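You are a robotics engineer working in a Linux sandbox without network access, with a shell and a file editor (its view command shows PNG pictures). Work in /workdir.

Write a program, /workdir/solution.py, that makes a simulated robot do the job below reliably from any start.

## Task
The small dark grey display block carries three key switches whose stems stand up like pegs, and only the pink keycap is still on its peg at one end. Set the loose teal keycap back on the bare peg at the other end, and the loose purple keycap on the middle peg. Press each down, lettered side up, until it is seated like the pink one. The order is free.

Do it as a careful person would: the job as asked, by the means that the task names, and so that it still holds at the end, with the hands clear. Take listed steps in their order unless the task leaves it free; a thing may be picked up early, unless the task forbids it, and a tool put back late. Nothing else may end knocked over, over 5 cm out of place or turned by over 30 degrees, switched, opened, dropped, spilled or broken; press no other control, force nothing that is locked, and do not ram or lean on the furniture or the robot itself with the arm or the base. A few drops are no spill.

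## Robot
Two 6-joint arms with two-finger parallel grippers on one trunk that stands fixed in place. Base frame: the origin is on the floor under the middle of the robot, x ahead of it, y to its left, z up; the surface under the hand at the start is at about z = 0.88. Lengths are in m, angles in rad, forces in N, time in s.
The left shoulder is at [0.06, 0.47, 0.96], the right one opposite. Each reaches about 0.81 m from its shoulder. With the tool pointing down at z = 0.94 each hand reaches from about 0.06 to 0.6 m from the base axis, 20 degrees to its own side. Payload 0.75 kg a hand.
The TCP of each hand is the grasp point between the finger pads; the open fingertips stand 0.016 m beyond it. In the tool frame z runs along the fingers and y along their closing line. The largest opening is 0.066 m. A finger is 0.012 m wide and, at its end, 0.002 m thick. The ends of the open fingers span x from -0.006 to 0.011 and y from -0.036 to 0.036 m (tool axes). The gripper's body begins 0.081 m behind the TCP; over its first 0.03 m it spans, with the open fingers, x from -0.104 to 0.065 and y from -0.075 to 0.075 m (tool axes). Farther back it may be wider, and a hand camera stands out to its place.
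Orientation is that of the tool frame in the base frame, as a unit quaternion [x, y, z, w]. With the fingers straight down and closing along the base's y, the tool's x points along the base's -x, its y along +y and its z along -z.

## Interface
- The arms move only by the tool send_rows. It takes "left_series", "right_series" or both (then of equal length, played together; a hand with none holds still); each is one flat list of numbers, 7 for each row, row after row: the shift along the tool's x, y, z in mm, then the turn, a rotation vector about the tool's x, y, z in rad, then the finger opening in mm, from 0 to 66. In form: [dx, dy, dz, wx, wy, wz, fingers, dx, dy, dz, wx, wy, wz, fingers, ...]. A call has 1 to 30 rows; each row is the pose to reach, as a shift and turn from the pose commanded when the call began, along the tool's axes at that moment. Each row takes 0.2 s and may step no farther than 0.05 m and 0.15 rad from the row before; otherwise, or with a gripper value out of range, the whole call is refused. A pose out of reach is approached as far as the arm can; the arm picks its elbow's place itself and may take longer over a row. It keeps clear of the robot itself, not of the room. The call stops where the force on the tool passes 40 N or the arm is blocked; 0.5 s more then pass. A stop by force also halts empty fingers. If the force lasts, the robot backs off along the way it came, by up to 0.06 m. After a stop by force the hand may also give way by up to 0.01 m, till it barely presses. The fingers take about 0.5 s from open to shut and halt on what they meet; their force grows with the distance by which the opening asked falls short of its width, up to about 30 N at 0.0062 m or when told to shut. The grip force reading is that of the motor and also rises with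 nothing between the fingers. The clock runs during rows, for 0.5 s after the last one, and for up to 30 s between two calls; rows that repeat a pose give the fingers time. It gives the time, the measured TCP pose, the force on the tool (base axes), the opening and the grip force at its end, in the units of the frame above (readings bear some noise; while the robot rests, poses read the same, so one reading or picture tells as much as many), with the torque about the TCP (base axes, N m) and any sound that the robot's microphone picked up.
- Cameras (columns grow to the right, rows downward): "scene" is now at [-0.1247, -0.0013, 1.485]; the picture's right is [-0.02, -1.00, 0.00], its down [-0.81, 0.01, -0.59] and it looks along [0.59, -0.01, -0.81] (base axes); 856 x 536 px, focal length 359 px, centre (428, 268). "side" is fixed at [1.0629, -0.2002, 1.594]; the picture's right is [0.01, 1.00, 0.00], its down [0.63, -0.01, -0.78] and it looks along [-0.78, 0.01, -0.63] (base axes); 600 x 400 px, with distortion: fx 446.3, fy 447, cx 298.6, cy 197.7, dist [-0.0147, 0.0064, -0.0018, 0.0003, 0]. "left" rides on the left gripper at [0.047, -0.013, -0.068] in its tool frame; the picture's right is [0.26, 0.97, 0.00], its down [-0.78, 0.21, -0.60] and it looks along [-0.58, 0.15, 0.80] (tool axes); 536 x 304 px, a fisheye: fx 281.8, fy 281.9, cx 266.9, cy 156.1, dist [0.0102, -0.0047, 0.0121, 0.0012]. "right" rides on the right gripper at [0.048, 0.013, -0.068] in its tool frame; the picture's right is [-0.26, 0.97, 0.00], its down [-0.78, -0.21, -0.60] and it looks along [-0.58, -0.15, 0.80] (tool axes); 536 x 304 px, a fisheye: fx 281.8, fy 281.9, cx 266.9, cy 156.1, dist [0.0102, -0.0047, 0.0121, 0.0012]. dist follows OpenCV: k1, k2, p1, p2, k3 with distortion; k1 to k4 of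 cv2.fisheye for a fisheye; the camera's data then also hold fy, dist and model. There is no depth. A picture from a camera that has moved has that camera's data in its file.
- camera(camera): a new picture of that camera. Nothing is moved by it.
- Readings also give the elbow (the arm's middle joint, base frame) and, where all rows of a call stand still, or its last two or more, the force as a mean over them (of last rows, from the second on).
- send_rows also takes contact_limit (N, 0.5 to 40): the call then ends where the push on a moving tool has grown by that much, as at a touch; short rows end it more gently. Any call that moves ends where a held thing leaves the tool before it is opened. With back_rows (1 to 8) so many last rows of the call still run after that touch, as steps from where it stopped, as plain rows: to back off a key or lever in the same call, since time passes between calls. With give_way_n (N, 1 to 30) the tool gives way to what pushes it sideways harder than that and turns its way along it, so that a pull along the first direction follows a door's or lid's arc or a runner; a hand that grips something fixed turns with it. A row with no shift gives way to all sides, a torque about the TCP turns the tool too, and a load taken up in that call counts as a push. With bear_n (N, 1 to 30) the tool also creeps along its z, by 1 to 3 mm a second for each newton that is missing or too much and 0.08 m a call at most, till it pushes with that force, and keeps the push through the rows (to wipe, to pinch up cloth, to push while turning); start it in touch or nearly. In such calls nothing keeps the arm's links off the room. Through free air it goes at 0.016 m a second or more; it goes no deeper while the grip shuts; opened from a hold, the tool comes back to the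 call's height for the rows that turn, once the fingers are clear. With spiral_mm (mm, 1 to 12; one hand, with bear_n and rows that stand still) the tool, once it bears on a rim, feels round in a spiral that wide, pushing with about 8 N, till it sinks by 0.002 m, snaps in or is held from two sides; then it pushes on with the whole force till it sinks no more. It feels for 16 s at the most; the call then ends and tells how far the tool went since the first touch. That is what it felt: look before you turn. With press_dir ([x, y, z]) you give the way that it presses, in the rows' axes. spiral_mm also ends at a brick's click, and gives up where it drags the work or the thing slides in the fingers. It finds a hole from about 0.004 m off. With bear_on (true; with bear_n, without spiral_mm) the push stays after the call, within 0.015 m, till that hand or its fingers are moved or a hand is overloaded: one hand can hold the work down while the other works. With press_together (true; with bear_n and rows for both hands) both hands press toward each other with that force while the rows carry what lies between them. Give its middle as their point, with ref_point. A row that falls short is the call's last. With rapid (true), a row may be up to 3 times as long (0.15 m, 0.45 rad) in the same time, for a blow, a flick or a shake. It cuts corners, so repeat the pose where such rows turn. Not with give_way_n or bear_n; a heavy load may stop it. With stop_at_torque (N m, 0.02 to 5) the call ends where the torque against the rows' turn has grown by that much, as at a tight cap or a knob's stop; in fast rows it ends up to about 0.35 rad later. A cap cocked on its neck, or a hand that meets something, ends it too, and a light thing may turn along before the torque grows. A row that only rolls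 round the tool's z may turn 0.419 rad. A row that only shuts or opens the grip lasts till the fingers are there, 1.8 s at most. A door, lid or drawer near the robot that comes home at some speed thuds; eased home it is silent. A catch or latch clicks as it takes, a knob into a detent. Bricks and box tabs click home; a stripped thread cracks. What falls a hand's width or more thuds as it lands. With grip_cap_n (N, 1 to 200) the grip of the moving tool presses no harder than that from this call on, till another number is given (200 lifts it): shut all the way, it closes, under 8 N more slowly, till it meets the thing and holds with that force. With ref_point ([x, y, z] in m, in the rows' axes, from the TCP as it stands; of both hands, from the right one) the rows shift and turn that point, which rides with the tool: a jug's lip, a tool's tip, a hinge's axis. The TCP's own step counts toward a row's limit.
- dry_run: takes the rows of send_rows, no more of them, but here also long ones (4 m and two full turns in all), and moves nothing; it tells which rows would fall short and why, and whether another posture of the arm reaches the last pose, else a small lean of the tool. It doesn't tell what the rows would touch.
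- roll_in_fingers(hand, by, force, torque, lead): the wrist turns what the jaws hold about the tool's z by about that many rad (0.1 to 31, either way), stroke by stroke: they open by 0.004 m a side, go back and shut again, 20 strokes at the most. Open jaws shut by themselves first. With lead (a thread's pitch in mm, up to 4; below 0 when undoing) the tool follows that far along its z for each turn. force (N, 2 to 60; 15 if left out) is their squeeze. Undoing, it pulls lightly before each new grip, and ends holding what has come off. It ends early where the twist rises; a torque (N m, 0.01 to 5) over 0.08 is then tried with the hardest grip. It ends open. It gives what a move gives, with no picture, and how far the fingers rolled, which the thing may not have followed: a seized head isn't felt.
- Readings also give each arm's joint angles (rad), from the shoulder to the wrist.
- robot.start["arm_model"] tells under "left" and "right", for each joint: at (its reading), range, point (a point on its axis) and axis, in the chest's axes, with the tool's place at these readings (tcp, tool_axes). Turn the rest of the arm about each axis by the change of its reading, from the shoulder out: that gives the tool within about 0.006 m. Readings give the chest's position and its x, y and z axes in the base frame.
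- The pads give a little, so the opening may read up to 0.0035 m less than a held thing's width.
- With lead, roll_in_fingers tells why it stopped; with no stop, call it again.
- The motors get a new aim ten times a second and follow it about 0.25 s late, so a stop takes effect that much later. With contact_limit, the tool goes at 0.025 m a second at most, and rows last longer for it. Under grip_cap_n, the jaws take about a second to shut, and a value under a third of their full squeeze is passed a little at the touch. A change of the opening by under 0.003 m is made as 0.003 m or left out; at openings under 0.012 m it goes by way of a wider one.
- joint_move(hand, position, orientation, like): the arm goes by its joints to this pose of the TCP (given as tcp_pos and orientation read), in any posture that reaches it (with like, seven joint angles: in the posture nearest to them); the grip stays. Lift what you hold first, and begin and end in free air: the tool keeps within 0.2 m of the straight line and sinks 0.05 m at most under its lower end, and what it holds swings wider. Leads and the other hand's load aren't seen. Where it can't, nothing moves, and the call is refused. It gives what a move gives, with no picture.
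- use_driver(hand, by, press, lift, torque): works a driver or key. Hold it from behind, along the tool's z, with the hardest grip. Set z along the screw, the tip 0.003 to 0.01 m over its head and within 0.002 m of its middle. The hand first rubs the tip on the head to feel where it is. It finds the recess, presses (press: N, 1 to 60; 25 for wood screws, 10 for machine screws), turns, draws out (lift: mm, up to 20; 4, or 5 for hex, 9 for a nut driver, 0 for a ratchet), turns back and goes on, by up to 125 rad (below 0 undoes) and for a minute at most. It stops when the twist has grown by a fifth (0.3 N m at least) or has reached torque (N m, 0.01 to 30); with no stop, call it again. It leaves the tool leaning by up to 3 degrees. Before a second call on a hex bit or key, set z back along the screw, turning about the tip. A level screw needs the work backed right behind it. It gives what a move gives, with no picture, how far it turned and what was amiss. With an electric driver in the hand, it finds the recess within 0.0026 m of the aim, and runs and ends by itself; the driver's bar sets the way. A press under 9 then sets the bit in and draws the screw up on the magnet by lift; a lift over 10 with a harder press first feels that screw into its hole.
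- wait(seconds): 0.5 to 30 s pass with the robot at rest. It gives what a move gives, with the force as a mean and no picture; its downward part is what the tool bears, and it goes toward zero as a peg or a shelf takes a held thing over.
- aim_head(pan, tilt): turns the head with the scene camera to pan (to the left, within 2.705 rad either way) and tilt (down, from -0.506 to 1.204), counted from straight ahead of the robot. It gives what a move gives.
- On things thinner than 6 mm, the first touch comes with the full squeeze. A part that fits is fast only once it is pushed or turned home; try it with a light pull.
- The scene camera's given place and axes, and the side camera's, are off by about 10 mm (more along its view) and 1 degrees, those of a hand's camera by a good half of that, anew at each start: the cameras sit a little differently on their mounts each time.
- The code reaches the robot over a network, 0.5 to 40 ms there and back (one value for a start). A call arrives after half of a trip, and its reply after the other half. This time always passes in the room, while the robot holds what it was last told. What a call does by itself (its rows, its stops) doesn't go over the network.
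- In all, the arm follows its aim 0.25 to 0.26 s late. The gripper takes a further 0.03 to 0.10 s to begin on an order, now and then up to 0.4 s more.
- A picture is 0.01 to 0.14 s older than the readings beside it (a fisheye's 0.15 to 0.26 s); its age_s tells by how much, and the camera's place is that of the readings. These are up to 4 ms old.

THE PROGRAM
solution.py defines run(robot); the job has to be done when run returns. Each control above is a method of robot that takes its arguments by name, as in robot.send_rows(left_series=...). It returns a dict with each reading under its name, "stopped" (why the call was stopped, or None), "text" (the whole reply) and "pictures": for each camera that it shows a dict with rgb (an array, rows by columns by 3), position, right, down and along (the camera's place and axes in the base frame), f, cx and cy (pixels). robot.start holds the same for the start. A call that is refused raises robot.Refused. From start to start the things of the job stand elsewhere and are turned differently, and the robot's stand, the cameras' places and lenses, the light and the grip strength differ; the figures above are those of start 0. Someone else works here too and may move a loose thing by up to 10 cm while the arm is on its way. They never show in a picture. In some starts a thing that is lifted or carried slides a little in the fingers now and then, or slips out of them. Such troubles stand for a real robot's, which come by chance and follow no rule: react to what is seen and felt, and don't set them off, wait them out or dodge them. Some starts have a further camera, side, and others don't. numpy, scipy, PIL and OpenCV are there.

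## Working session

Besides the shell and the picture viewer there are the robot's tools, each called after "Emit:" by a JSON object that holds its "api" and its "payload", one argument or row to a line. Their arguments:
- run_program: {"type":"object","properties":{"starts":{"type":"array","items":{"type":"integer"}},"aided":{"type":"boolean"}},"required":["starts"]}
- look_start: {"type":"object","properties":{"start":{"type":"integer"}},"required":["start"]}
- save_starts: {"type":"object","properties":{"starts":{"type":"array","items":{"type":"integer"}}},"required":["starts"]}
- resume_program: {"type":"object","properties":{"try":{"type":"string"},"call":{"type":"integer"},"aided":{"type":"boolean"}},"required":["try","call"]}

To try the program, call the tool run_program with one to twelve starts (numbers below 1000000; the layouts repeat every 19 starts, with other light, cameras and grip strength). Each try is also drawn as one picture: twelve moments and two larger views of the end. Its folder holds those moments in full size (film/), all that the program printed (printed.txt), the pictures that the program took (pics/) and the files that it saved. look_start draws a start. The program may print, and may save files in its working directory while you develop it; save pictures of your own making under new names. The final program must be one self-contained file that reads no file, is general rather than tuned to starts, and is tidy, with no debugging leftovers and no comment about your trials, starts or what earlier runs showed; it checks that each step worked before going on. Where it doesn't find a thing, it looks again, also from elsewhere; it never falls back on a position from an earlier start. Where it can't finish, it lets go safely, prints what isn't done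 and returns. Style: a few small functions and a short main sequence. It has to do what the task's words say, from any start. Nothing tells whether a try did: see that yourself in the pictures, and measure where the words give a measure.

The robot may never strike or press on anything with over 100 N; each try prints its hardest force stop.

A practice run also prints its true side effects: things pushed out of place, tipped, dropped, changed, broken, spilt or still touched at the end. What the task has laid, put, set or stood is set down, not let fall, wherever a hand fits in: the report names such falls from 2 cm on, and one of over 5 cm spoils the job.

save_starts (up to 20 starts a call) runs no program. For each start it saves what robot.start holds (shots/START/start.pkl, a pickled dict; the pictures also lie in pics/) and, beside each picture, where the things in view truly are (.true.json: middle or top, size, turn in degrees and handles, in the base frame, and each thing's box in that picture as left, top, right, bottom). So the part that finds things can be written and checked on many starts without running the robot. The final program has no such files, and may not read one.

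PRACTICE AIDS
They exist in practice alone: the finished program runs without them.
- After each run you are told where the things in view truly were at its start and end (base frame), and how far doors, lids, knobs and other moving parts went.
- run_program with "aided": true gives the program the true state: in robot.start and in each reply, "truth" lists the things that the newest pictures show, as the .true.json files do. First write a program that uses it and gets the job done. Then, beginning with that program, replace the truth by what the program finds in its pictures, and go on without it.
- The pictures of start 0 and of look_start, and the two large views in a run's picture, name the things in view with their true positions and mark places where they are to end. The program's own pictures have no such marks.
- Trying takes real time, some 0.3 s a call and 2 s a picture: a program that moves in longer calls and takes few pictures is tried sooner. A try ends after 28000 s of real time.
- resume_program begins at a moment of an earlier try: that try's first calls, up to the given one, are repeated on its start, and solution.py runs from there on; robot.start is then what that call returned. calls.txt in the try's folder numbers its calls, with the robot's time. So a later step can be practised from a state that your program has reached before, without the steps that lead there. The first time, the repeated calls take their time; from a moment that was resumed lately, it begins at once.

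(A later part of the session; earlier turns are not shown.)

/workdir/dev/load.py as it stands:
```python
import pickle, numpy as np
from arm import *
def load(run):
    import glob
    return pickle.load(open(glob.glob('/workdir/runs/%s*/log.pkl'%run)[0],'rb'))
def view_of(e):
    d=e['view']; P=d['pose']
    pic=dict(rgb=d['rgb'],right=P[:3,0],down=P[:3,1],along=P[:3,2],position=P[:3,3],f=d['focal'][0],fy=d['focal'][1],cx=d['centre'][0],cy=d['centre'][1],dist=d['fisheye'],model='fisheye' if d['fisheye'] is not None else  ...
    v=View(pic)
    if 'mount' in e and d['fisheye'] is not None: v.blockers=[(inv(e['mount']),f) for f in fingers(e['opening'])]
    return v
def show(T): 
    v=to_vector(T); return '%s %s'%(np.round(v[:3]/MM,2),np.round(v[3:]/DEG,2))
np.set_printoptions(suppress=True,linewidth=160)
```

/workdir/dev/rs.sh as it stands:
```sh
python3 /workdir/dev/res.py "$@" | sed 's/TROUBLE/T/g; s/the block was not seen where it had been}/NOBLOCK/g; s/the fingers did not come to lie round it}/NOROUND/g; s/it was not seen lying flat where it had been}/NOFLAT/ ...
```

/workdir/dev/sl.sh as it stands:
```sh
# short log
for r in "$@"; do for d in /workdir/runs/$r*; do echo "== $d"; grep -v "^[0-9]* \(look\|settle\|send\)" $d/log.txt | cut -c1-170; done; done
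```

Emit:
{"api": "run_program", "payload": {
  "starts": [31,32,33,34,35,36,37,38,39,40,41,42]
}}

```text
start 31: the program ran to its end; ended at 147 s after 100 calls; force stops 0; side effects: none; picture: runs/033_start31/film.png
truly, at the start (base frame, m): keycap display block middle [0.291, 0.029, 0.893], turned -154.0 degrees; keycap middle [0.262, 0.015, 0.911], turned -154.0 degrees; keycap middle [0.4, 0.15, 0.884], turned -90.0 degrees; keycap middle [0.38, -0.07, 0.884], turned -90.0 degrees; divider strip middle [0.65, 0.193, 0.881], turned -91.0 degrees; five-light frame plate middle [0.664, 0.39, 0.882], turned -91.0 degrees; number-pad switch plate middle [0.7, 0.044, 0.881], turned -89.0 degrees; red test key middle [0.55, -0.386, 0.915], slid to -0.0 (shut 0.0, open 0.004); aluminium offcut middle [0.502, 0.615, 0.881], turned -26.0 degrees; yellow test key middle [0.55, -0.41, 0.915], slid to -0.0 (shut 0.0, open 0.004)
truly, at the end (base frame, m): keycap display block middle [0.291, 0.03, 0.893], turned -153.0 degrees; red test key middle [0.55, -0.386, 0.915], slid to -0.0 (shut 0.0, open 0.004); yellow test key middle [0.55, -0.41, 0.915], slid to -0.0 (shut 0.0, open 0.004); green test key middle [0.55, -0.434, 0.915], slid to -0.0 (shut 0.0, open 0.004); blue test key middle [0.55, -0.458, 0.915], slid to -0.0 (shut 0.0, open 0.004); key tester middle [0.58, -0.43, 0.894], turned -90.0 degrees; key tester switch middle [0.598, -0.474, 0.908], turned to 9.0 degrees (shut 9.0, open -9.0); keycap middle [0.319, 0.044, 0.911], turned -154.0 degrees; aluminium offcut middle [0.502, 0.615, 0.881], turned -26.0 degrees; five-light frame plate middle [0.664, 0.39, 0.882], turned -91.0 degrees; keycap middle [0.291, 0.03, 0.911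], turned -154.0 degrees; brown-stem key switch middle [0.547, -0.598, 0.892], turned -96.0 degrees; keycap middle [0.262, 0.015, 0.911], turned -153.0 degrees; switch tray middle [0.565, -0.6, 0.889], turned -88.0 degrees; brown-stem key switch middle [0.584, -0.6, 0.892], turned -66.0 degrees; blue-stem key switch middle [0.546, -0.64, 0.892], turned -71.0 degrees
truly, parts that move: red test key slides from 0 (shut) to 4 (open) mm: -0 at the start, -0 to -0 on the way, -0 at the end; yellow test key slides from 0 (shut) to 4 (open) mm: -0 at the start, -0 to -0 on the way, -0 at the end; green test key slides from 0 (shut) to 4 (open) mm: -0 at the start, -0 to -0 on the way, -0 at the end; blue test key slides from 0 (shut) to 4 (open) mm: -0 at the start, -0 to -0 on the way, -0 at the end; key tester switch turns from 9 (shut) to -9 (open) degrees: 9 at the start, 9 to 9 on the way, 9 at the end

start 32: the program ran to its end; ended at 344 s after 216 calls; force stops 0; side effects: none; picture: runs/033_start32/film.png
truly, at the start (base frame, m): keycap display block middle [0.462, 0.068, 0.893], turned -58.0 degrees; keycap middle [0.4, 0.15, 0.884], turned -90.0 degrees; keycap middle [0.38, -0.07, 0.884], turned -90.0 degrees; keycap middle [0.479, 0.041, 0.911], turned -58.0 degrees; divider strip middle [0.65, 0.193, 0.881], turned -91.0 degrees; red test key middle [0.55, -0.386, 0.915], slid to -0.0 (shut 0.0, open 0.004)
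truly, at the end (base frame, m): keycap display block middle [0.462, 0.07, 0.893], turned -59.0 degrees; red test key middle [0.55, -0.386, 0.915], slid to -0.0 (shut 0.0, open 0.004); yellow test key middle [0.55, -0.41, 0.915], slid to -0.0 (shut 0.0, open 0.004); green test key middle [0.55, -0.434, 0.915], slid to -0.0 (shut 0.0, open 0.004); blue test key middle [0.55, -0.458, 0.915], slid to -0.0 (shut 0.0, open 0.004); key tester middle [0.58, -0.43, 0.894], turned -90.0 degrees; keycap middle [0.445, 0.097, 0.911], turned -58.0 degrees; key tester switch middle [0.598, -0.474, 0.908], turned to 9.0 degrees (shut 9.0, open -9.0); keycap middle [0.462, 0.07, 0.911], turned -58.0 degrees; aluminium offcut middle [0.502, 0.615, 0.881], turned -26.0 degrees; five-light frame plate middle [0.664, 0.39, 0.882], turned -91.0 degrees; red-stem key switch middle [0.584, -0.562, 0.892], turned -91.0 degrees; switch tray middle [0.565, -0.6, 0.889], turned -88.0 degrees; keycap middle [0.478, 0.042, 0.911], turned -59.0 degrees; blue-stem key switch middle [0.546, -0.64, 0.892], turned -71.0 degrees; divider strip middle [0.65, 0.193, 0.881], turned -91.0 degrees
truly, parts that move: red test key slides from 0 (shut) to 4 (open) mm: -0 at the start, -0 to -0 on the way, -0 at the end; yellow test key slides from 0 (shut) to 4 (open) mm: -0 at the start, -0 to -0 on the way, -0 at the end; green test key slides from 0 (shut) to 4 (open) mm: -0 at the start, -0 to -0 on the way, -0 at the end; blue test key slides from 0 (shut) to 4 (open) mm: -0 at the start, -0 to -0 on the way, -0 at the end; key tester switch turns from 9 (shut) to -9 (open) degrees: 9 at the start, 9 to 9 on the way, 9 at the end

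start 33: the program ran to its end; ended at 138 s after 95 calls; force stops 0; side effects: none; picture: runs/033_start33/film.png
truly, at the start (base frame, m): keycap display block middle [0.364, 0.021, 0.893], turned -38.0 degrees; keycap middle [0.4, 0.1, 0.884], turned -90.0 degrees; keycap middle [0.38, -0.12, 0.884], turned -90.0 degrees; keycap middle [0.389, 0.001, 0.911], turned -38.0 degrees; divider strip middle [0.65, 0.143, 0.881], turned -91.0 degrees; five-light frame plate middle [0.664, 0.341, 0.882], turned -91.0 degrees
truly, at the end (base frame, m): keycap display block middle [0.364, 0.021, 0.893], turned -38.0 degrees; red test key middle [0.55, -0.436, 0.915], slid to -0.0 (shut 0.0, open 0.004); yellow test key middle [0.55, -0.46, 0.915], slid to -0.0 (shut 0.0, open 0.004); green test key middle [0.55, -0.484, 0.915], slid to -0.0 (shut 0.0, open 0.004); blue test key middle [0.55, -0.508, 0.915], slid to -0.0 (shut 0.0, open 0.004); aluminium offcut middle [0.502, 0.565, 0.881], turned -26.0 degrees; key tester middle [0.58, -0.48, 0.894], turned -90.0 degrees; key tester switch middle [0.598, -0.524, 0.908], turned to 9.0 degrees (shut 9.0, open -9.0); keycap middle [0.338, 0.041, 0.911], turned -38.0 degrees; five-light frame plate middle [0.664, 0.341, 0.882], turned -91.0 degrees; keycap middle [0.364, 0.021, 0.911], turned -39.0 degrees; red-stem key switch middle [0.547, -0.615, 0.892], turned -66.0 degrees; keycap middle [0.389, 0.001, 0.911], turned -38.0 degrees; red-stem key switch middle [0.585, -0.612, 0.892], turned -91.0 degrees; brown-stem key switch middle [0.547, -0.647, 0.892], turned -96.0 degrees; finished parts tray middle [0.57, 0.65, 0.89], turned -87.0 degrees
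truly, parts that move: red test key slides from 0 (shut) to 4 (open) mm: -0 at the start, -0 to -0 on the way, -0 at the end; yellow test key slides from 0 (shut) to 4 (open) mm: -0 at the start, -0 to -0 on the way, -0 at the end; green test key slides from 0 (shut) to 4 (open) mm: -0 at the start, -0 to -0 on the way, -0 at the end; blue test key slides from 0 (shut) to 4 (open) mm: -0 at the start, -0 to -0 on the way, -0 at the end; key tester switch turns from 9 (shut) to -9 (open) degrees: 9 at the start, 9 to 9 on the way, 9 at the end

start 34: the program ran to its end; ended at 250 s after 158 calls; force stops 0; side effects: none; picture: runs/033_start34/film.png
truly, at the start (base frame, m): keycap display block middle [0.438, 0.04, 0.893], turned 176.0 degrees; keycap middle [0.38, -0.12, 0.884], turned -90.0 degrees; keycap middle [0.406, 0.042, 0.911], turned 176.0 degrees; keycap middle [0.4, 0.1, 0.884], turned -90.0 degrees; red test key middle [0.55, -0.436, 0.915], slid to -0.0 (shut 0.0, open 0.004); yellow test key middle [0.55, -0.46, 0.915], slid to -0.0 (shut 0.0, open 0.004); green test key middle [0.55, -0.484, 0.915], slid to -0.0 (shut 0.0, open 0.004); short base plate middle [0.707, -0.185, 0.881], turned -91.0 degrees
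truly, at the end (base frame, m): keycap display block middle [0.439, 0.041, 0.893], turned 177.0 degrees; red test key middle [0.55, -0.436, 0.915], slid to -0.0 (shut 0.0, open 0.004); yellow test key middle [0.55, -0.46, 0.915], slid to -0.0 (shut 0.0, open 0.004); aluminium offcut middle [0.502, 0.565, 0.881], turned -26.0 degrees; key tester middle [0.58, -0.48, 0.894], turned -90.0 degrees; key tester switch middle [0.598, -0.524, 0.908], turned to 9.0 degrees (shut 9.0, open -9.0); five-light frame plate middle [0.664, 0.341, 0.882], turned -91.0 degrees; keycap middle [0.407, 0.043, 0.911], turned 177.0 degrees; keycap middle [0.439, 0.041, 0.911], turned 177.0 degrees; keycap middle [0.47, 0.039, 0.911], turned 176.0 degrees; brown-stem key switch middle [0.547, -0.647, 0.892], turned -96.0 degrees; finished parts tray middle [0.57, 0.65, 0.89], turned -87.0 degrees; switch tray middle [0.565, -0.65, 0.889], turned -88.0 degrees; divider strip middle [0.65, 0.143, 0.881], turned -91.0 degrees; blue-stem key switch middle [0.546, -0.69, 0.892], turned -71.0 degrees; short base plate middle [0.707, -0.185, 0.881], turned -91.0 degrees
truly, parts that move: red test key slides from 0 (shut) to 4 (open) mm: -0 at the start, -0 to -0 on the way, -0 at the end; yellow test key slides from 0 (shut) to 4 (open) mm: -0 at the start, -0 to -0 on the way, -0 at the end; green test key slides from 0 (shut) to 4 (open) mm: -0 at the start, -0 to -0 on the way, -0 at the end; blue test key slides from 0 (shut) to 4 (open) mm: -0 at the start, -0 to -0 on the way, -0 at the end; key tester switch turns from 9 (shut) to -9 (open) degrees: 9 at the start, 9 to 9 on the way, 9 at the end

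start 35: the program ran to its end; ended at 139 s after 90 calls; force stops 0; side effects: none; picture: runs/033_start35/film.png
truly, at the start (base frame, m): keycap display block middle [0.273, 0.003, 0.893], turned 178.0 degrees; keycap middle [0.4, 0.15, 0.884], turned -90.0 degrees; keycap middle [0.38, -0.07, 0.884], turned -90.0 degrees; keycap middle [0.241, 0.004, 0.911], turned 178.0 degrees; divider strip middle [0.65, 0.193, 0.881], turned -91.0 degrees; red test key middle [0.55, -0.386, 0.915], slid to -0.0 (shut 0.0, open 0.004); yellow test key middle [0.55, -0.41, 0.915], slid to -0.0 (shut 0.0, open 0.004); five-light frame plate middle [0.664, 0.391, 0.882], turned -91.0 degrees; green test key middle [0.55, -0.434, 0.915], slid to -0.0 (shut 0.0, open 0.004); blue test key middle [0.55, -0.458, 0.915], slid to -0.0 (shut 0.0, open 0.004); short base plate middle [0.707, -0.135, 0.881], turned -91.0 degrees; number-pad switch plate middle [0.7, 0.044, 0.881], turned -89.0 degrees; key tester middle [0.58, -0.43, 0.894], turned -90.0 degrees
truly, at the end (base frame, m): keycap display block middle [0.273, 0.003, 0.893], turned 178.0 degrees; red test key middle [0.55, -0.386, 0.915], slid to -0.0 (shut 0.0, open 0.004); yellow test key middle [0.55, -0.41, 0.915], slid to -0.0 (shut 0.0, open 0.004); green test key middle [0.55, -0.434, 0.915], slid to -0.0 (shut 0.0, open 0.004); blue test key middle [0.55, -0.458, 0.915], slid to -0.0 (shut 0.0, open 0.004); key tester middle [0.58, -0.43, 0.894], turned -90.0 degrees; key tester switch middle [0.598, -0.474, 0.908], turned to 9.0 degrees (shut 9.0, open -9.0); five-light frame plate middle [0.664, 0.391, 0.882], turned -91.0 degrees; brown-stem key switch middle [0.547, -0.597,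 0.892], turned -96.0 degrees; red-stem key switch middle [0.585, -0.562, 0.892], turned -91.0 degrees; switch tray middle [0.565, -0.6, 0.889], turned -88.0 degrees; keycap middle [0.305, 0.002, 0.911], turned 178.0 degrees; brown-stem key switch middle [0.584, -0.6, 0.892], turned -66.0 degrees; keycap middle [0.273, 0.003, 0.911], turned 178.0 degrees; blue-stem key switch middle [0.546, -0.64, 0.892], turned -71.0 degrees; keycap middle [0.241, 0.004, 0.911], turned 178.0 degrees
truly, parts that move: red test key slides from 0 (shut) to 4 (open) mm: -0 at the start, -0 to -0 on the way, -0 at the end; yellow test key slides from 0 (shut) to 4 (open) mm: -0 at the start, -0 to -0 on the way, -0 at the end; green test key slides from 0 (shut) to 4 (open) mm: -0 at the start, -0 to -0 on the way, -0 at the end; blue test key slides from 0 (shut) to 4 (open) mm: -0 at the start, -0 to -0 on the way, -0 at the end; key tester switch turns from 9 (shut) to -9 (open) degrees: 9 at the start, 9 to 9 on the way, 9 at the end

start 36: the program ran to its end; ended at 350 s after 229 calls; force stops 0; side effects: none; picture: runs/033_start36/film.png
truly, at the start (base frame, m): keycap display block middle [0.353, 0.072, 0.893], turned -88.0 degrees; keycap middle [0.4, 0.2, 0.884], turned -90.0 degrees; keycap middle [0.354, 0.04, 0.911], turned -88.0 degrees; keycap middle [0.38, -0.02, 0.884], turned -90.0 degrees; divider strip middle [0.65, 0.243, 0.881], turned -91.0 degrees; five-light frame plate middle [0.664, 0.441, 0.882], turned -91.0 degrees; number-pad switch plate middle [0.7, 0.094, 0.881], turned -89.0 degrees; red test key middle [0.55, -0.336, 0.915], slid to -0.0 (shut 0.0, open 0.004); yellow test key middle [0.55, -0.36, 0.915], slid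 to -0.0 (shut 0.0, open 0.004)
truly, at the end (base frame, m): keycap display block middle [0.353, 0.072, 0.893], turned -88.0 degrees; yellow test key middle [0.55, -0.36, 0.915], slid to -0.0 (shut 0.0, open 0.004); red test key middle [0.55, -0.336, 0.915], slid to -0.0 (shut 0.0, open 0.004); green test key middle [0.55, -0.384, 0.915], slid to -0.0 (shut 0.0, open 0.004); blue test key middle [0.55, -0.408, 0.915], slid to -0.0 (shut 0.0, open 0.004); keycap middle [0.352, 0.104, 0.911], turned -88.0 degrees; key tester middle [0.58, -0.38, 0.894], turned -90.0 degrees; key tester switch middle [0.598, -0.424, 0.908], turned to 9.0 degrees (shut 9.0, open -9.0); red-stem key switch middle [0.547, -0.515, 0.892], turned -66.0 degrees; keycap middle [0.353, 0.072, 0.911], turned -87.0 degrees; brown-stem key switch middle [0.547, -0.547, 0.892], turned -96.0 degrees; red-stem key switch middle [0.585, -0.512, 0.892], turned -91.0 degrees; switch tray middle [0.565, -0.55, 0.889], turned -88.0 degrees; keycap middle [0.354, 0.04, 0.911], turned -88.0 degrees; brown-stem key switch middle [0.584, -0.55, 0.892], turned -66.0 degrees; five-light frame plate middle [0.664, 0.441, 0.882], turned -91.0 degrees
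truly, parts that move: red test key slides from 0 (shut) to 4 (open) mm: -0 at the start, -0 to -0 on the way, -0 at the end; yellow test key slides from 0 (shut) to 4 (open) mm: -0 at the start, -0 to -0 on the way, -0 at the end; green test key slides from 0 (shut) to 4 (open) mm: -0 at the start, -0 to -0 on the way, -0 at the end; blue test key slides from 0 (shut) to 4 (open) mm: -0 at the start, -0 to -0 on the way, -0 at the end; key tester switch turns from 9 (shut) to -9 (open) degrees: 9 at the start, 9 to 9 on the way, 9 at the end

start 37: the program ran to its end; ended at 141 s after 92 calls; force stops 0; side effects: none; picture: runs/033_start37/film.png
truly, at the start (base frame, m): keycap display block middle [0.346, 0.124, 0.893], turned -69.0 degrees; keycap middle [0.38, -0.02, 0.884], turned -90.0 degrees; keycap middle [0.357, 0.094, 0.911], turned -69.0 degrees; keycap middle [0.4, 0.2, 0.884], turned -90.0 degrees; red test key middle [0.55, -0.336, 0.915], slid to -0.0 (shut 0.0, open 0.004); yellow test key middle [0.55, -0.36, 0.915], slid to -0.0 (shut 0.0, open 0.004); green test key middle [0.55, -0.384, 0.915], slid to -0.0 (shut 0.0, open 0.004)
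truly, at the end (base frame, m): keycap display block middle [0.346, 0.124, 0.893], turned -69.0 degrees; keycap middle [0.335, 0.154, 0.911], turned -69.0 degrees; yellow test key middle [0.55, -0.36, 0.915], slid to -0.0 (shut 0.0, open 0.004); green test key middle [0.55, -0.384, 0.915], slid to -0.0 (shut 0.0, open 0.004); red test key middle [0.55, -0.336, 0.915], slid to -0.0 (shut 0.0, open 0.004); blue test key middle [0.55, -0.408, 0.915], slid to -0.0 (shut 0.0, open 0.004); keycap middle [0.346, 0.124, 0.911], turned -69.0 degrees; key tester middle [0.58, -0.38, 0.894], turned -90.0 degrees; keycap middle [0.358, 0.094, 0.911], turned -69.0 degrees; key tester switch middle [0.598, -0.424, 0.908], turned to 9.0 degrees (shut 9.0, open -9.0); red-stem key switch middle [0.547, -0.515, 0.892], turned -66.0 degrees; brown-stem key switch middle [0.547, -0.548, 0.892], turned -96.0 degrees; red-stem key switch middle [0.585, -0.512, 0.892], turned -91.0 degrees; switch tray middle [0.565, -0.55, 0.889], turned -88.0 degrees; brown-stem key switch middle [0.584, -0.55, 0.892], turned -66.0 degrees; five-light frame plate middle [0.664, 0.44, 0.882], turned -91.0 degrees
truly, parts that move: red test key slides from 0 (shut) to 4 (open) mm: -0 at the start, -0 to -0 on the way, -0 at the end; yellow test key slides from 0 (shut) to 4 (open) mm: -0 at the start, -0 to -0 on the way, -0 at the end; green test key slides from 0 (shut) to 4 (open) mm: -0 at the start, -0 to -0 on the way, -0 at the end; blue test key slides from 0 (shut) to 4 (open) mm: -0 at the start, -0 to -0 on the way, -0 at the end; key tester switch turns from 9 (shut) to -9 (open) degrees: 9 at the start, 9 to 9 on the way, 9 at the end

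start 38: the program ran to its end; ended at 425 s after 229 calls; force stops 1, the hardest at 40 N; side effects: none; picture: runs/033_start38/film.png
truly, at the start (base frame, m): keycap display block middle [0.481, 0.041, 0.893], turned -86.0 degrees; keycap middle [0.45, 0.2, 0.884], turned -90.0 degrees; keycap middle [0.43, -0.02, 0.884], turned -90.0 degrees; keycap middle [0.483, 0.009, 0.911], turned -86.0 degrees; divider strip middle [0.7, 0.243, 0.881], turned -91.0 degrees; red test key middle [0.6, -0.336, 0.915], slid to -0.0 (shut 0.0, open 0.004); number-pad switch plate middle [0.75, 0.094, 0.881], turned -89.0 degrees
truly, at the end (base frame, m): keycap display block middle [0.483, 0.04, 0.893], turned -87.0 degrees; yellow test key middle [0.6, -0.36, 0.915], slid to -0.0 (shut 0.0, open 0.004); green test key middle [0.6, -0.384, 0.915], slid to -0.0 (shut 0.0, open 0.004); red test key middle [0.6, -0.336, 0.915], slid to -0.0 (shut 0.0, open 0.004); blue test key middle [0.6, -0.408, 0.915], slid to -0.0 (shut 0.0, open 0.004); key tester middle [0.63, -0.38, 0.894], turned -90.0 degrees; red-stem key switch middle [0.597, -0.515, 0.892], turned -66.0 degrees; key tester switch middle [0.648, -0.424, 0.908], turned to 9.0 degrees (shut 9.0, open -9.0); keycap middle [0.481, 0.072, 0.911], turned -85.0 degrees; brown-stem key switch middle [0.597, -0.547, 0.892], turned -96.0 degrees; red-stem key switch middle [0.635, -0.512, 0.892], turned -91.0 degrees; switch tray middle [0.615, -0.55, 0.889], turned -88.0 degrees; blue-stem key switch middle [0.596, -0.59, 0.892], turned -71.0 degrees; keycap middle [0.483, 0.04, 0.911], turned -87.0 degrees; brown-stem key switch middle [0.634, -0.55, 0.892], turned -66.0 degrees; blue-stem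 key switch middle [0.635, -0.587, 0.892], turned -69.0 degrees
truly, parts that move: red test key slides from 0 (shut) to 4 (open) mm: -0 at the start, -0 to -0 on the way, -0 at the end; yellow test key slides from 0 (shut) to 4 (open) mm: -0 at the start, -0 to -0 on the way, -0 at the end; green test key slides from 0 (shut) to 4 (open) mm: -0 at the start, -0 to -0 on the way, -0 at the end; blue test key slides from 0 (shut) to 4 (open) mm: -0 at the start, -0 to -0 on the way, -0 at the end; key tester switch turns from 9 (shut) to -9 (open) degrees: 9 at the start, 9 to 9 on the way, 9 at the end

start 39: the program ran to its end; ended at 161 s after 109 calls; force stops 0; side effects: none; picture: runs/033_start39/film.png
truly, at the start (base frame, m): keycap display block middle [0.319, 0.061, 0.893], turned -79.0 degrees; keycap middle [0.325, 0.03, 0.911], turned -79.0 degrees; keycap middle [0.4, 0.15, 0.884], turned -90.0 degrees; keycap middle [0.38, -0.07, 0.884], turned -90.0 degrees; divider strip middle [0.65, 0.193, 0.881], turned -91.0 degrees; number-pad switch plate middle [0.7, 0.044, 0.881], turned -89.0 degrees; five-light frame plate middle [0.664, 0.39, 0.882], turned -91.0 degrees; red test key middle [0.55, -0.386, 0.915], slid to -0.0 (shut 0.0, open 0.004)
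truly, at the end (base frame, m): keycap display block middle [0.318, 0.059, 0.893], turned -78.0 degrees; red test key middle [0.55, -0.386, 0.915], slid to -0.0 (shut 0.0, open 0.004); yellow test key middle [0.55, -0.41, 0.915], slid to -0.0 (shut 0.0, open 0.004); green test key middle [0.55, -0.434, 0.915], slid to -0.0 (shut 0.0, open 0.004); blue test key middle [0.55, -0.458, 0.915], slid to -0.0 (shut 0.0, open 0.004); keycap middle [0.312, 0.09, 0.911], turned -79.0 degrees; key tester middle [0.58, -0.43, 0.894], turned -90.0 degrees; key tester switch middle [0.598, -0.474, 0.908], turned to 9.0 degrees (shut 9.0, open -9.0); keycap middle [0.318, 0.059, 0.911], turned -78.0 degrees; red-stem key switch middle [0.547, -0.565, 0.892], turned -66.0 degrees; aluminium offcut middle [0.502, 0.615, 0.881], turned -26.0 degrees; five-light frame plate middle [0.664, 0.39, 0.882], turned -91.0 degrees; keycap middle [0.325, 0.028, 0.911], turned -78.0 degrees; brown-stem key switch middle [0.547, -0.598, 0.892], turned -96.0 degrees; red-stem key switch middle [0.584, -0.562, 0.892], turned -91.0 degrees; switch tray middle [0.565, -0.6, 0.889], turned -88.0 degrees
truly, parts that move: red test key slides from 0 (shut) to 4 (open) mm: -0 at the start, -0 to -0 on the way, -0 at the end; yellow test key slides from 0 (shut) to 4 (open) mm: -0 at the start, -0 to -0 on the way, -0 at the end; green test key slides from 0 (shut) to 4 (open) mm: -0 at the start, -0 to -0 on the way, -0 at the end; blue test key slides from 0 (shut) to 4 (open) mm: -0 at the start, -0 to -0 on the way, -0 at the end; key tester switch turns from 9 (shut) to -9 (open) degrees: 9 at the start, 9 to 9 on the way, 9 at the end

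start 40: the program ran to its end; ended at 197 s after 132 calls; force stops 0; side effects: none; picture: runs/033_start40/film.png
truly, at the start (base frame, m): keycap display block middle [0.308, 0.07, 0.893], turned -149.0 degrees; keycap middle [0.281, 0.054, 0.911], turned -149.0 degrees; keycap middle [0.4, 0.15, 0.884], turned -90.0 degrees; keycap middle [0.38, -0.07, 0.884], turned -90.0 degrees; divider strip middle [0.65, 0.193, 0.881], turned -91.0 degrees; number-pad switch plate middle [0.7, 0.044, 0.881], turned -89.0 degrees; red test key middle [0.55, -0.386, 0.915], slid to -0.0 (shut 0.0, open 0.004); five-light frame plate middle [0.664, 0.39, 0.882], turned -91.0 degrees; yellow test key middle [0.55, -0.41, 0.915], slid to -0.0 (shut 0.0, open 0.004)
truly, at the end (base frame, m): keycap display block middle [0.308, 0.07, 0.893], turned -149.0 degrees; red test key middle [0.55, -0.386, 0.915], slid to -0.0 (shut 0.0, open 0.004); yellow test key middle [0.55, -0.41, 0.915], slid to -0.0 (shut 0.0, open 0.004); green test key middle [0.55, -0.434, 0.915], slid to -0.0 (shut 0.0, open 0.004); blue test key middle [0.55, -0.458, 0.915], slid to -0.0 (shut 0.0, open 0.004); key tester middle [0.58, -0.43, 0.894], turned -90.0 degrees; keycap middle [0.336, 0.086, 0.911], turned -149.0 degrees; keycap middle [0.308, 0.07, 0.911], turned -149.0 degrees; key tester switch middle [0.598, -0.474, 0.908], turned to 9.0 degrees (shut 9.0, open -9.0); keycap middle [0.281, 0.054, 0.911], turned -149.0 degrees; aluminium offcut middle [0.502, 0.615, 0.881], turned -26.0 degrees; five-light frame plate middle [0.664, 0.39, 0.882], turned -91.0 degrees; red-stem key switch middle [0.584, -0.562, 0.892], turned -91.0 degrees; switch tray middle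 [0.565, -0.6, 0.889], turned -88.0 degrees; blue-stem key switch middle [0.546, -0.64, 0.892], turned -71.0 degrees; divider strip middle [0.65, 0.193, 0.881], turned -91.0 degrees
truly, parts that move: red test key slides from 0 (shut) to 4 (open) mm: -0 at the start, -0 to -0 on the way, -0 at the end; yellow test key slides from 0 (shut) to 4 (open) mm: -0 at the start, -0 to -0 on the way, -0 at the end; green test key slides from 0 (shut) to 4 (open) mm: -0 at the start, -0 to -0 on the way, -0 at the end; blue test key slides from 0 (shut) to 4 (open) mm: -0 at the start, -0 to -0 on the way, -0 at the end; key tester switch turns from 9 (shut) to -9 (open) degrees: 9 at the start, 9 to 9 on the way, 9 at the end

start 41: the program ran to its end; ended at 152 s after 104 calls; force stops 0; side effects: none; picture: runs/033_start41/film.png
truly, at the start (base frame, m): keycap display block middle [0.312, -0.003, 0.893], turned -163.0 degrees; keycap middle [0.281, -0.013, 0.911], turned -163.0 degrees; keycap middle [0.38, -0.07, 0.884], turned -90.0 degrees; keycap middle [0.4, 0.15, 0.884], turned -90.0 degrees; red test key middle [0.55, -0.386, 0.915], slid to -0.0 (shut 0.0, open 0.004); divider strip middle [0.65, 0.193, 0.881], turned -91.0 degrees; yellow test key middle [0.55, -0.41, 0.915], slid to -0.0 (shut 0.0, open 0.004)
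truly, at the end (base frame, m): keycap display block middle [0.312, -0.003, 0.893], turned -162.0 degrees; red test key middle [0.55, -0.386, 0.915], slid to -0.0 (shut 0.0, open 0.004); yellow test key middle [0.55, -0.41, 0.915], slid to -0.0 (shut 0.0, open 0.004); green test key middle [0.55, -0.434, 0.915], slid to -0.0 (shut 0.0, open 0.004); blue test key middle [0.55, -0.458, 0.915], slid to -0.0 (shut 0.0, open 0.004); key tester middle [0.58, -0.43, 0.894], turned -90.0 degrees; key tester switch middle [0.598, -0.474, 0.908], turned to 9.0 degrees (shut 9.0, open -9.0); aluminium offcut middle [0.502, 0.615, 0.881], turned -26.0 degrees; five-light frame plate middle [0.664, 0.39, 0.882], turned -91.0 degrees; brown-stem key switch middle [0.547, -0.598, 0.892], turned -96.0 degrees; red-stem key switch middle [0.584, -0.562, 0.892], turned -91.0 degrees; switch tray middle [0.565, -0.6, 0.889], turned -88.0 degrees; keycap middle [0.343, 0.007, 0.911], turned -163.0 degrees; keycap middle [0.281, -0.012, 0.911], turned -162.0 degrees; keycap middle [0.312, -0.003, 0.911], turned -162.0 degrees; brown-stem key switch middle [0.584, -0.6, 0.892], turned -66.0 degrees
truly, parts that move: red test key slides from 0 (shut) to 4 (open) mm: -0 at the start, -0 to -0 on the way, -0 at the end; yellow test key slides from 0 (shut) to 4 (open) mm: -0 at the start, -0 to -0 on the way, -0 at the end; green test key slides from 0 (shut) to 4 (open) mm: -0 at the start, -0 to -0 on the way, -0 at the end; blue test key slides from 0 (shut) to 4 (open) mm: -0 at the start, -0 to -0 on the way, -0 at the end; key tester switch turns from 9 (shut) to -9 (open) degrees: 9 at the start, 9 to 9 on the way, 9 at the end

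start 42: the program ran to its end; ended at 614 s after 407 calls; force stops 0; side effects: none; picture: runs/033_start42/film.png
truly, at the start (base frame, m): keycap display block middle [0.478, 0.11, 0.893], turned 67.0 degrees; keycap middle [0.38, -0.07, 0.884], turned -90.0 degrees; keycap middle [0.4, 0.15, 0.884], turned -90.0 degrees; keycap middle [0.491, 0.139, 0.911], turned 67.0 degrees; divider strip middle [0.65, 0.193, 0.881], turned -91.0 degrees; red test key middle [0.55, -0.386, 0.915], slid to -0.0 (shut 0.0, open 0.004)
truly, at the end (base frame, m): keycap display block middle [0.477, 0.11, 0.893], turned 67.0 degrees; red test key middle [0.55, -0.386, 0.915], slid to -0.0 (shut 0.0, open 0.004); yellow test key middle [0.55, -0.41, 0.915], slid to -0.0 (shut 0.0, open 0.004); green test key middle [0.55, -0.434, 0.915], slid to -0.0 (shut 0.0, open 0.004); blue test key middle [0.55, -0.458, 0.915], slid to -0.0 (shut 0.0, open 0.004); key tester middle [0.58, -0.43, 0.894], turned -90.0 degrees; keycap middle [0.49, 0.14, 0.911], turned 67.0 degrees; keycap middle [0.477, 0.11, 0.911], turned 67.0 degrees; key tester switch middle [0.598, -0.474, 0.908], turned to 9.0 degrees (shut 9.0, open -9.0); keycap middle [0.465, 0.081, 0.911], turned 66.0 degrees; aluminium offcut middle [0.502, 0.615, 0.881], turned -26.0 degrees; five-light frame plate middle [0.664, 0.39, 0.882], turned -91.0 degrees; red-stem key switch middle [0.584, -0.562, 0.892], turned -91.0 degrees; switch tray middle [0.565, -0.6, 0.889], turned -88.0 degrees; brown-stem key switch middle [0.584, -0.6, 0.892], turned -66.0 degrees; blue-stem key switch middle [0.546, -0.64, 0.892], turned -71.0 degrees
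truly, parts that move: red test key slides from 0 (shut) to 4 (open) mm: -0 at the start, -0 to -0 on the way, -0 at the end; yellow test key slides from 0 (shut) to 4 (open) mm: -0 at the start, -0 to -0 on the way, -0 at the end; green test key slides from 0 (shut) to 4 (open) mm: -0 at the start, -0 to -0 on the way, -0 at the end; blue test key slides from 0 (shut) to 4 (open) mm: -0 at the start, -0 to -0 on the way, -0 at the end; key tester switch turns from 9 (shut) to -9 (open) degrees: 9 at the start, 9 to 9 on the way, 9 at the end
```

```bash
cd /workdir/dev; sh rs.sh 033; cat ../runs/033*/printed.txt
```

```text
033_start31 | 10:l c0.1 l0 S(p3,a3,F10) chk 0.96 0.89 0.4/0.4 | 77:r c1.1 l4 S(p4,a3,F10) chk 0.92 0.93 0.9/0.5
033_start32 | 10:l c0.5 l0 S(p4,a4,F10) chk 0.92 0.96 0.5/0.7 | 84:l c7.1 l24 T@112 row 15 SLIP  | 121:r c2.1 l36 ROLL T@151 row 5 SLIP  T@153 row 1 SLIP  | 162:r c2.6 l12 relay | 215:l c2.8 l12 S(p4,a3,F10) chk 0.86 0.9 1.1/0.9
033_start33 | 10:l c0.8 l0 S(p4,a3,F10) chk 0.87 0.82 1.2/1.0 | 72:r c1.0 l8 S(p4,a2,F10) chk 0.87 0.95 0.5/2.4
033_start34 | 10:l c6.6 l24 S(p4,a4,F10) chk 0.91 0.92 0.2/0.9 | 95:r c0.3 l4 relay | 141:l c2.9 l16 S(p4,a4,F10) chk 0.88 0.86 0.2/0.4
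033_start35 | 10:l c0.1 l0 S(p3,a2,F10) chk 0.77 0.93 0.4/1.3 | 63:r c1.0 l0 S(p4,a2,F10) chk 0.7 0.75 1.1/5.7
033_start36 | 10:l c0.2 l0 T@40 row 6 SLIP  | 49:l c1.0 l24 ROLL | 89:l c0.2 l0 T@121 row 9 SLIP  | 128:l c0.3 l0 S(p4,a2,F10) chk 0.92 0.89 0.5/1.1 | 182:l c2.7 l12 T@219 row 4 SLIP  | 228:l c3.4 l12 S(p4,a3,F10) chk 0.87 0.84 1.5/1.9
033_start37 | 10:l c0.4 l0 S(p4,a3,F10) chk 0.91 0.98 0.5/0.4 | 70:l c2.9 l12 S(p3,a2,F10) chk 0.91 0.88 1.0/0.3
033_start38 | 10:l c2.9 l12 S(p4,a2,F10) chk 0.89 0.95 1.3/2.5 | 65:l c8.0 l-20 T@113 row 6 (left hand): the force on the tool passed its  | 122:l c9.5 l24 T@130 MOVED | 139:l c10.8 l-28 T@188 NOBLOCK | 197:l c10.9 l28 T@205 MOVED | 214:l c12.1 l-20 S(p5,a2,F10) chk 0.87 0.98 1.5/0.8
033_start39 | 10:l c0.4 l0 S(p4,a3,F10) chk 0.87 0.92 0.2/1.0 | 76:r c4.3 l16 S(p4,a3,F10) chk 0.89 0.89 0.6/0.7
033_start40 | 10:l c0.1 l0 T@39 row 4 SLIP  | 46:l c1.3 l0 S(p3,a4,F10) chk 0.86 0.83 1.3/0.9 | 115:r c5.7 l20 S(p3,a3,F10) chk 0.84 0.88 0.2/0.7
033_start41 | 10:l c0.3 l4 S(p4,a3,F10) chk 0.92 0.71 0.4/0.9 | 86:r c0.9 l0 S(p4,a2,F10) chk 0.93 0.94 0.6/1.0
033_start42 | 10:l c2.3 l8 T@65 row 4 SLIP  locate[-16,-3,21] | 86:l c4.4 l0 relay | 136:l c2.0 l-32 ROLL T@194 row 4 SLIP  locate[-63,51,1] | 222:r c2.1 l36 ROLL T@256 row 5 SLIP  | 268:r c1.2 l8 relay | 330:l c0.9 l8 S(p5,a2,F10) chk 0.89 0.73 2.3/1.7 | 404:r c2.1 l36 ROLL T@410 MOVED | 418:r c1.1 l8 relay | 468:l c0.9 l8 S(p4,a2,F10) chk 0.85 0.86 2.5/1.8
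```

View /workdir/runs/033_start42/film.png

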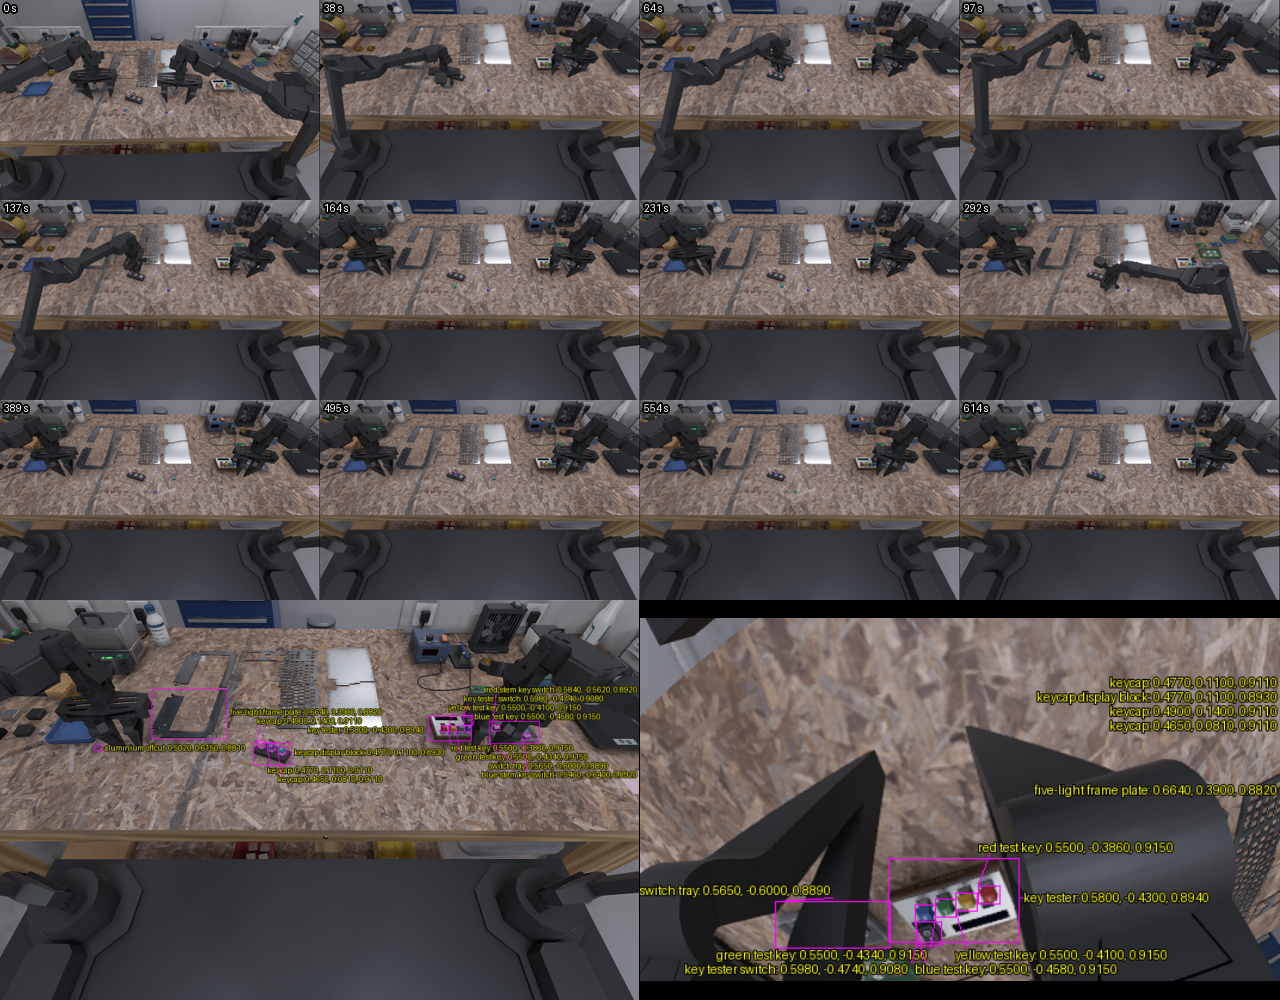

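```bash
cd /workdir/dev; grep -v "^[0-9]* \(look\|survey\)" ../runs/033_start38/log.txt | awk '$1>63 && $1<215' | grep -v "send r\| settle " | cut -c1-150 | awk '($1>88 && $1<132) || $1>165'
```

```text
89 send l t117.9 p[429.5, -16.7, 887.8] lag[0.7, -0.6, 5.6] F[-2.7, 3.8, 3.9] op34.4 g0.1  
90 sunk {miss: 0.07}
92 cap {roll: 0, agree: 0.83, v: [431.12, -19.24, 870.38, 4.45, -4.61, -4.23]}
93 aside {aside: 1.71, miss: [-1.66, 0.51, 0.29, 0.12, -1.22, -0.05]}
94 send l t123.2 p[426.8, -17.7, 887.8] lag[-2.0, -1.6, 5.6] F[-19.4, 24.3, 0.2] op17.6 g3.7  {grip_cap_n: 3}
95 send l t124.3 p[426.9, -17.8, 887.8] lag[-1.9, -1.7, 5.6] F[-18.2, 21.2, 0.6] op17.6 g2.6  {grip_cap_n: 5}
96 send l t125.8 p[427.2, -16.5, 942.2] lag[1.4, 0.0, -19.3] F[20.4, -24.7, 3.1] op17.4 g3.2  
97 send l t127.2 p[476.0, 38.6, 941.1] lag[-2.3, -0.3, -13.6] F[-8.7, 7.7, -7.2] op17.4 g2.9  
98 send l t128.2 p[476.3, 36.7, 935.4] lag[0.4, 1.6, 2.1] F[-16.6, 16.8, -2.5] op17.4 g2.9  
100 held {like: 0.98, op: 17.4, d: [-0.98, 0.03, -0.31, -6.36, 2.02, -0.16]}
101 sight {agree: 0.89, b: [487.14, 43.8, 874.33]}
102 send l t131.7 p[477.2, 35.9, 947.6] lag[1.3, -1.1, -19.0] F[22.3, -21.7, 3.1] op17.4 g3.6  
103 send l t133.2 p[426.6, -20.9, 950.3] lag[2.5, 1.6, -0.1] F[0.6, -0.2, 1.7] op17.4 g3.3  
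104 send l t134.2 p[425.2, -19.5, 935.4] lag[0.4, -1.5, 5.7] F[-7.5, 6.9, 0.0] op17.4 g3.9  
106 bare {bare: True}
107 send l t138.5 p[431.0, -19.1, 897.5] lag[-0.6, 0.3, -3.5] F[-12.5, 14.2, -4.3] op17.4 g3.1  
109 send l t141.5 p[431.7, -18.5, 888.2] lag[2.6, -2.0, 18.3] F[-6.8, 7.7, 10.1] op17.2 g3.3  
110 send l t142.7 p[432.2, -18.7, 888.9] lag[-0.2, 0.7, -2.4] F[2.4, -3.4, 2.1] op17.4 g3.3  
111 send l t144.0 p[431.7, -19.5, 888.5] lag[-0.7, -0.1, -2.8] F[0.4, -2.4, 2.9] op28.0 g0.0  
112 send l t145.6 p[432.3, -18.7, 889.9] lag[0.0, 0.0, 0.0] F[6.1, -6.8, 1.9] op28.4 g0.1 stopped in row 6 (left hand): the force on the tool passed i
113 trouble {what: stopped in row 6 (left hand): the force on the tool passed its limit at 40 N (the readings are from after the stop); the commanded 
114 send l t148.3 p[429.5, -16.4, 983.2] lag[0.2, -0.9, -15.5] F[20.8, -25.0, 5.8] op28.4 g0.1  {stops so far: 1, the hardest at 40 N}
115 send l t154.9 p[356.7, 249.2, 1044.1] lag[0.4, -2.9, -1.8] F[12.4, -11.0, 3.4] op28.4 g0.1  {stops so far: 1, the hardest at 40 N}
116 send l t157.8 p[327.1, 363.1, 1065.7] lag[2.3, -1.1, -1.0] F[13.1, -6.5, 5.5] op28.4 g0.0  {stops so far: 1, the hardest at 40 N}
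121 cap {roll: 0, agree: 0.85, v: [424.87, -19.24, 881.97, 1.01, 0.08, 1.64]}
122 plan {side: left, cost: 9.48, lean: 24.0, roll: [0.0, 0.0], yaws: [-88.36, -81.0], to: [475.13, 41.15, 908.87]}
125 send l t180.4 p[324.4, 365.3, 1065.3] lag[-0.4, 1.1, -1.4] F[8.6, -1.8, 4.2] op34.4 g0.0  {stops so far: 1, the hardest at 40 N}
126 send l t187.0 p[406.4, 60.1, 969.1] lag[-2.4, 4.6, 6.3] F[-14.4, 15.0, -4.0] op34.4 g0.0  {stops so far: 1, the hardest at 40 N}
127 send l t189.1 p[422.4, 7.1, 950.1] lag[0.6, 3.2, 5.4] F[-17.6, 19.3, -4.3] op34.4 g0.2  {stops so far: 1, the hardest at 40 N}
129 cap {T: None, roll: 0, agree: 0.0, v: None}
130 trouble {what: it no longer lay as it had}
131 send l t191.8 p[422.6, 7.8, 976.5] lag[-0.4, 0.9, -17.7] F[-4.3, 3.2, -9.0] op34.4 g0.0  {stops so far: 1, the hardest at 40 N}
166 send l t251.1 p[425.4, -26.5, 900.8] lag[-1.0, -1.8, 10.3] F[4.9, -12.8, 9.1] op34.2 g0.0  {stops so far: 1, the hardest at 40 N}
167 sunk {miss: -0.0}
169 cap {roll: 0, agree: 0.92, v: [434.88, -25.69, 886.34, 5.59, -5.01, -3.43]}
170 aside {aside: 0.35, miss: [0.39, -0.11, -0.5, -0.54, 0.19, -0.38]}
171 send l t255.0 p[424.6, -28.7, 901.0] lag[-1.8, -4.0, 10.5] F[-6.2, 12.2, 1.7] op17.4 g3.9  {grip_cap_n: 3, stops so far: 1, the hardest at 40 N}
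172 send l t256.1 p[424.6, -28.5, 901.0] lag[-1.8, -3.8, 10.5] F[-6.3, 10.0, 2.1] op17.2 g3.4  {grip_cap_n: 5, stops so far: 1, the hardest at 40 N}
173 send l t257.6 p[423.6, -26.0, 941.4] lag[-0.9, 1.4, -17.1] F[15.3, -29.1, 0.9] op17.2 g3.7  {stops so far: 1, the hardest at 40 N}
174 send l t259.0 p[469.1, 29.3, 942.5] lag[-4.0, -0.2, -7.6] F[-1.7, 2.0, -4.1] op17.2 g3.2  {stops so far: 1, the hardest at 40 N}
176 held {like: 0.98, op: 17.2, d: [-1.0, 0.02, 0.01, -4.77, 0.16, -2.48]}
177 sight {agree: 0.3, b: [492.83, 41.24, 863.61]}
178 send l t263.8 p[468.4, 30.9, 943.3] lag[-1.0, 1.8, -16.8] F[1.9, -3.4, -6.6] op17.2 g3.3  {stops so far: 1, the hardest at 40 N}
179 send l t265.3 p[416.5, -31.3, 954.4] lag[-0.6, 3.2, -2.4] F[-9.6, 17.5, -4.6] op17.2 g2.6  {stops so far: 1, the hardest at 40 N}
181 bare {bare: True}
182 send l t268.3 p[422.3, -26.7, 912.1] lag[-2.0, -0.5, 0.6] F[-9.8, 18.0, -3.0] op17.2 g3.4  {stops so far: 1, the hardest at 40 N}
184 send l t270.8 p[422.7, -26.1, 900.4] lag[-0.4, -2.2, 14.0] F[-2.5, 4.7, 6.8] op17.2 g3.1  {stops so far: 1, the hardest at 40 N}
185 send l t271.8 p[422.9, -26.4, 900.2] lag[-1.4, -0.9, -0.3] F[8.8, -21.5, 5.8] op17.2 g3.3  {stops so far: 1, the hardest at 40 N}
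186 send l t273.1 p[422.8, -27.5, 900.7] lag[-1.5, -2.0, 0.2] F[8.2, -20.3, 3.0] op27.8 g0.0  {stops so far: 1, the hardest at 40 N}
187 send l t274.2 p[422.7, -27.0, 934.3] lag[0.6, -0.8, -17.6] F[14.5, -27.6, 0.0] op28.4 g0.1  {stops so far: 1, the hardest at 40 N}
188 trouble {what: the block was not seen where it had been}
189 send l t275.4 p[421.9, -26.2, 979.6] lag[-0.1, -0.6, -20.8] F[1.8, -2.5, -8.0] op28.4 g0.0  {stops so far: 1, the hardest at 40 N}
190 send l t282.0 p[365.8, 204.5, 1032.4] lag[1.5, -2.8, -4.6] F[11.4, -12.9, 3.1] op28.4 g0.0  {stops so far: 1, the hardest at 40 N}
191 send l t286.5 p[326.0, 361.9, 1065.9] lag[1.8, -0.8, -0.8] F[13.0, -6.0, 4.6] op28.4 g0.1  {stops so far: 1, the hardest at 40 N}
196 cap {roll: 0, agree: 0.85, v: [423.39, -19.72, 882.28, 1.02, 0.28, -0.16]}
197 plan {side: left, cost: 10.9, lean: 28.0, roll: [0.0, 0.0], yaws: [-0.16, 9.0], to: [475.19, 40.5, 909.18]}
200 send l t310.1 p[323.7, 363.6, 1065.9] lag[-0.5, 0.9, -0.8] F[2.6, -0.9, -2.3] op34.2 g0.1  {stops so far: 1, the hardest at 40 N}
201 send l t316.9 p[379.9, 46.4, 971.8] lag[-0.4, 3.1, 6.1] F[-5.6, 12.4, -1.0] op34.2 g0.0  {stops so far: 1, the hardest at 40 N}
202 send l t318.6 p[391.1, -16.1, 949.3] lag[0.1, 4.8, 4.4] F[-10.1, 24.2, -4.0] op34.2 g0.1  {stops so far: 1, the hardest at 40 N}
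204 cap {T: None, roll: 0, agree: 0.0, v: None}
205 trouble {what: it no longer lay as it had}
206 send l t321.2 p[389.7, -14.4, 986.3] lag[-0.4, 1.2, -20.0] F[-0.1, 2.1, -9.2] op34.2 g0.0  {stops so far: 1, the hardest at 40 N}
207 send l t327.7 p[335.6, 306.5, 1054.1] lag[1.8, -2.3, -2.6] F[12.4, -8.3, 5.2] op34.2 g0.0  {stops so far: 1, the hardest at 40 N}
208 send l t329.3 p[326.5, 362.3, 1066.6] lag[2.3, -0.4, -0.1] F[12.8, -5.9, 5.7] op34.2 g0.1  {stops so far: 1, the hardest at 40 N}
213 cap {roll: 0, agree: 0.85, v: [423.96, -19.59, 881.75, 1.28, 0.07, -0.63]}
214 plan {side: left, cost: 12.05, lean: -20.0, roll: [0.0, 0.0], yaws: [89.37, 99.0], to: [475.76, 40.63, 908.65]}
```

```bash
cd /workdir/dev; python3 - <<'E'
from load import *
L=load('033_start38')
print([i for i,e in enumerate(L) if 'view' in e and 60<i<300])
L=load('033_start42')
print([i for i,e in enumerate(L) if 'view' in e and 395<i<420])
E
sh sl.sh 033_start42 | awk '$1>395 && $1<420'
```

```text
[61, 63, 71, 76, 81, 91, 99, 105, 118, 120, 128, 135, 137, 145, 152, 157, 168, 175, 180, 193, 195, 203, 210, 212, 220, 225, 230, 236, 249, 257, 265, 276]
[399, 401, 408, 414, 416]
399 survey {block: [0.47, 0.13, 0.88, 0.0, -0.0, 1.15], caps: {teal: [0.45, -0.079]}}
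402 cap {T: None, roll: 0, agree: 0.0, v: None}
403 cap {roll: 3.14, agree: 0.86, v: [469.2, -105.12, 873.33, -0.12, -0.05, 63.54]}
404 plan {side: right, cost: 2.12, lean: 36.0, roll: [-180.0, -112.0], yaws: [63.54, -45.0], to: [440.0, -120.0, 873.18]}
409 cap {T: None, roll: -3.14, agree: 0.0, v: None}
410 trouble {what: it no longer lay as it had}
414 survey {block: [0.47, 0.13, 0.88, 0.0, -0.0, 1.15], caps: {teal: [0.451, -0.079]}}
417 cap {roll: 0, agree: 0.77, v: [468.34, -104.45, 880.23, -3.45, -0.39, 63.19]}
418 plan {side: right, cost: 1.09, lean: 8.0, roll: [0.0, 0.0], yaws: [-26.76, 45.0], to: [380.0, 0.0, 880.08]}
```

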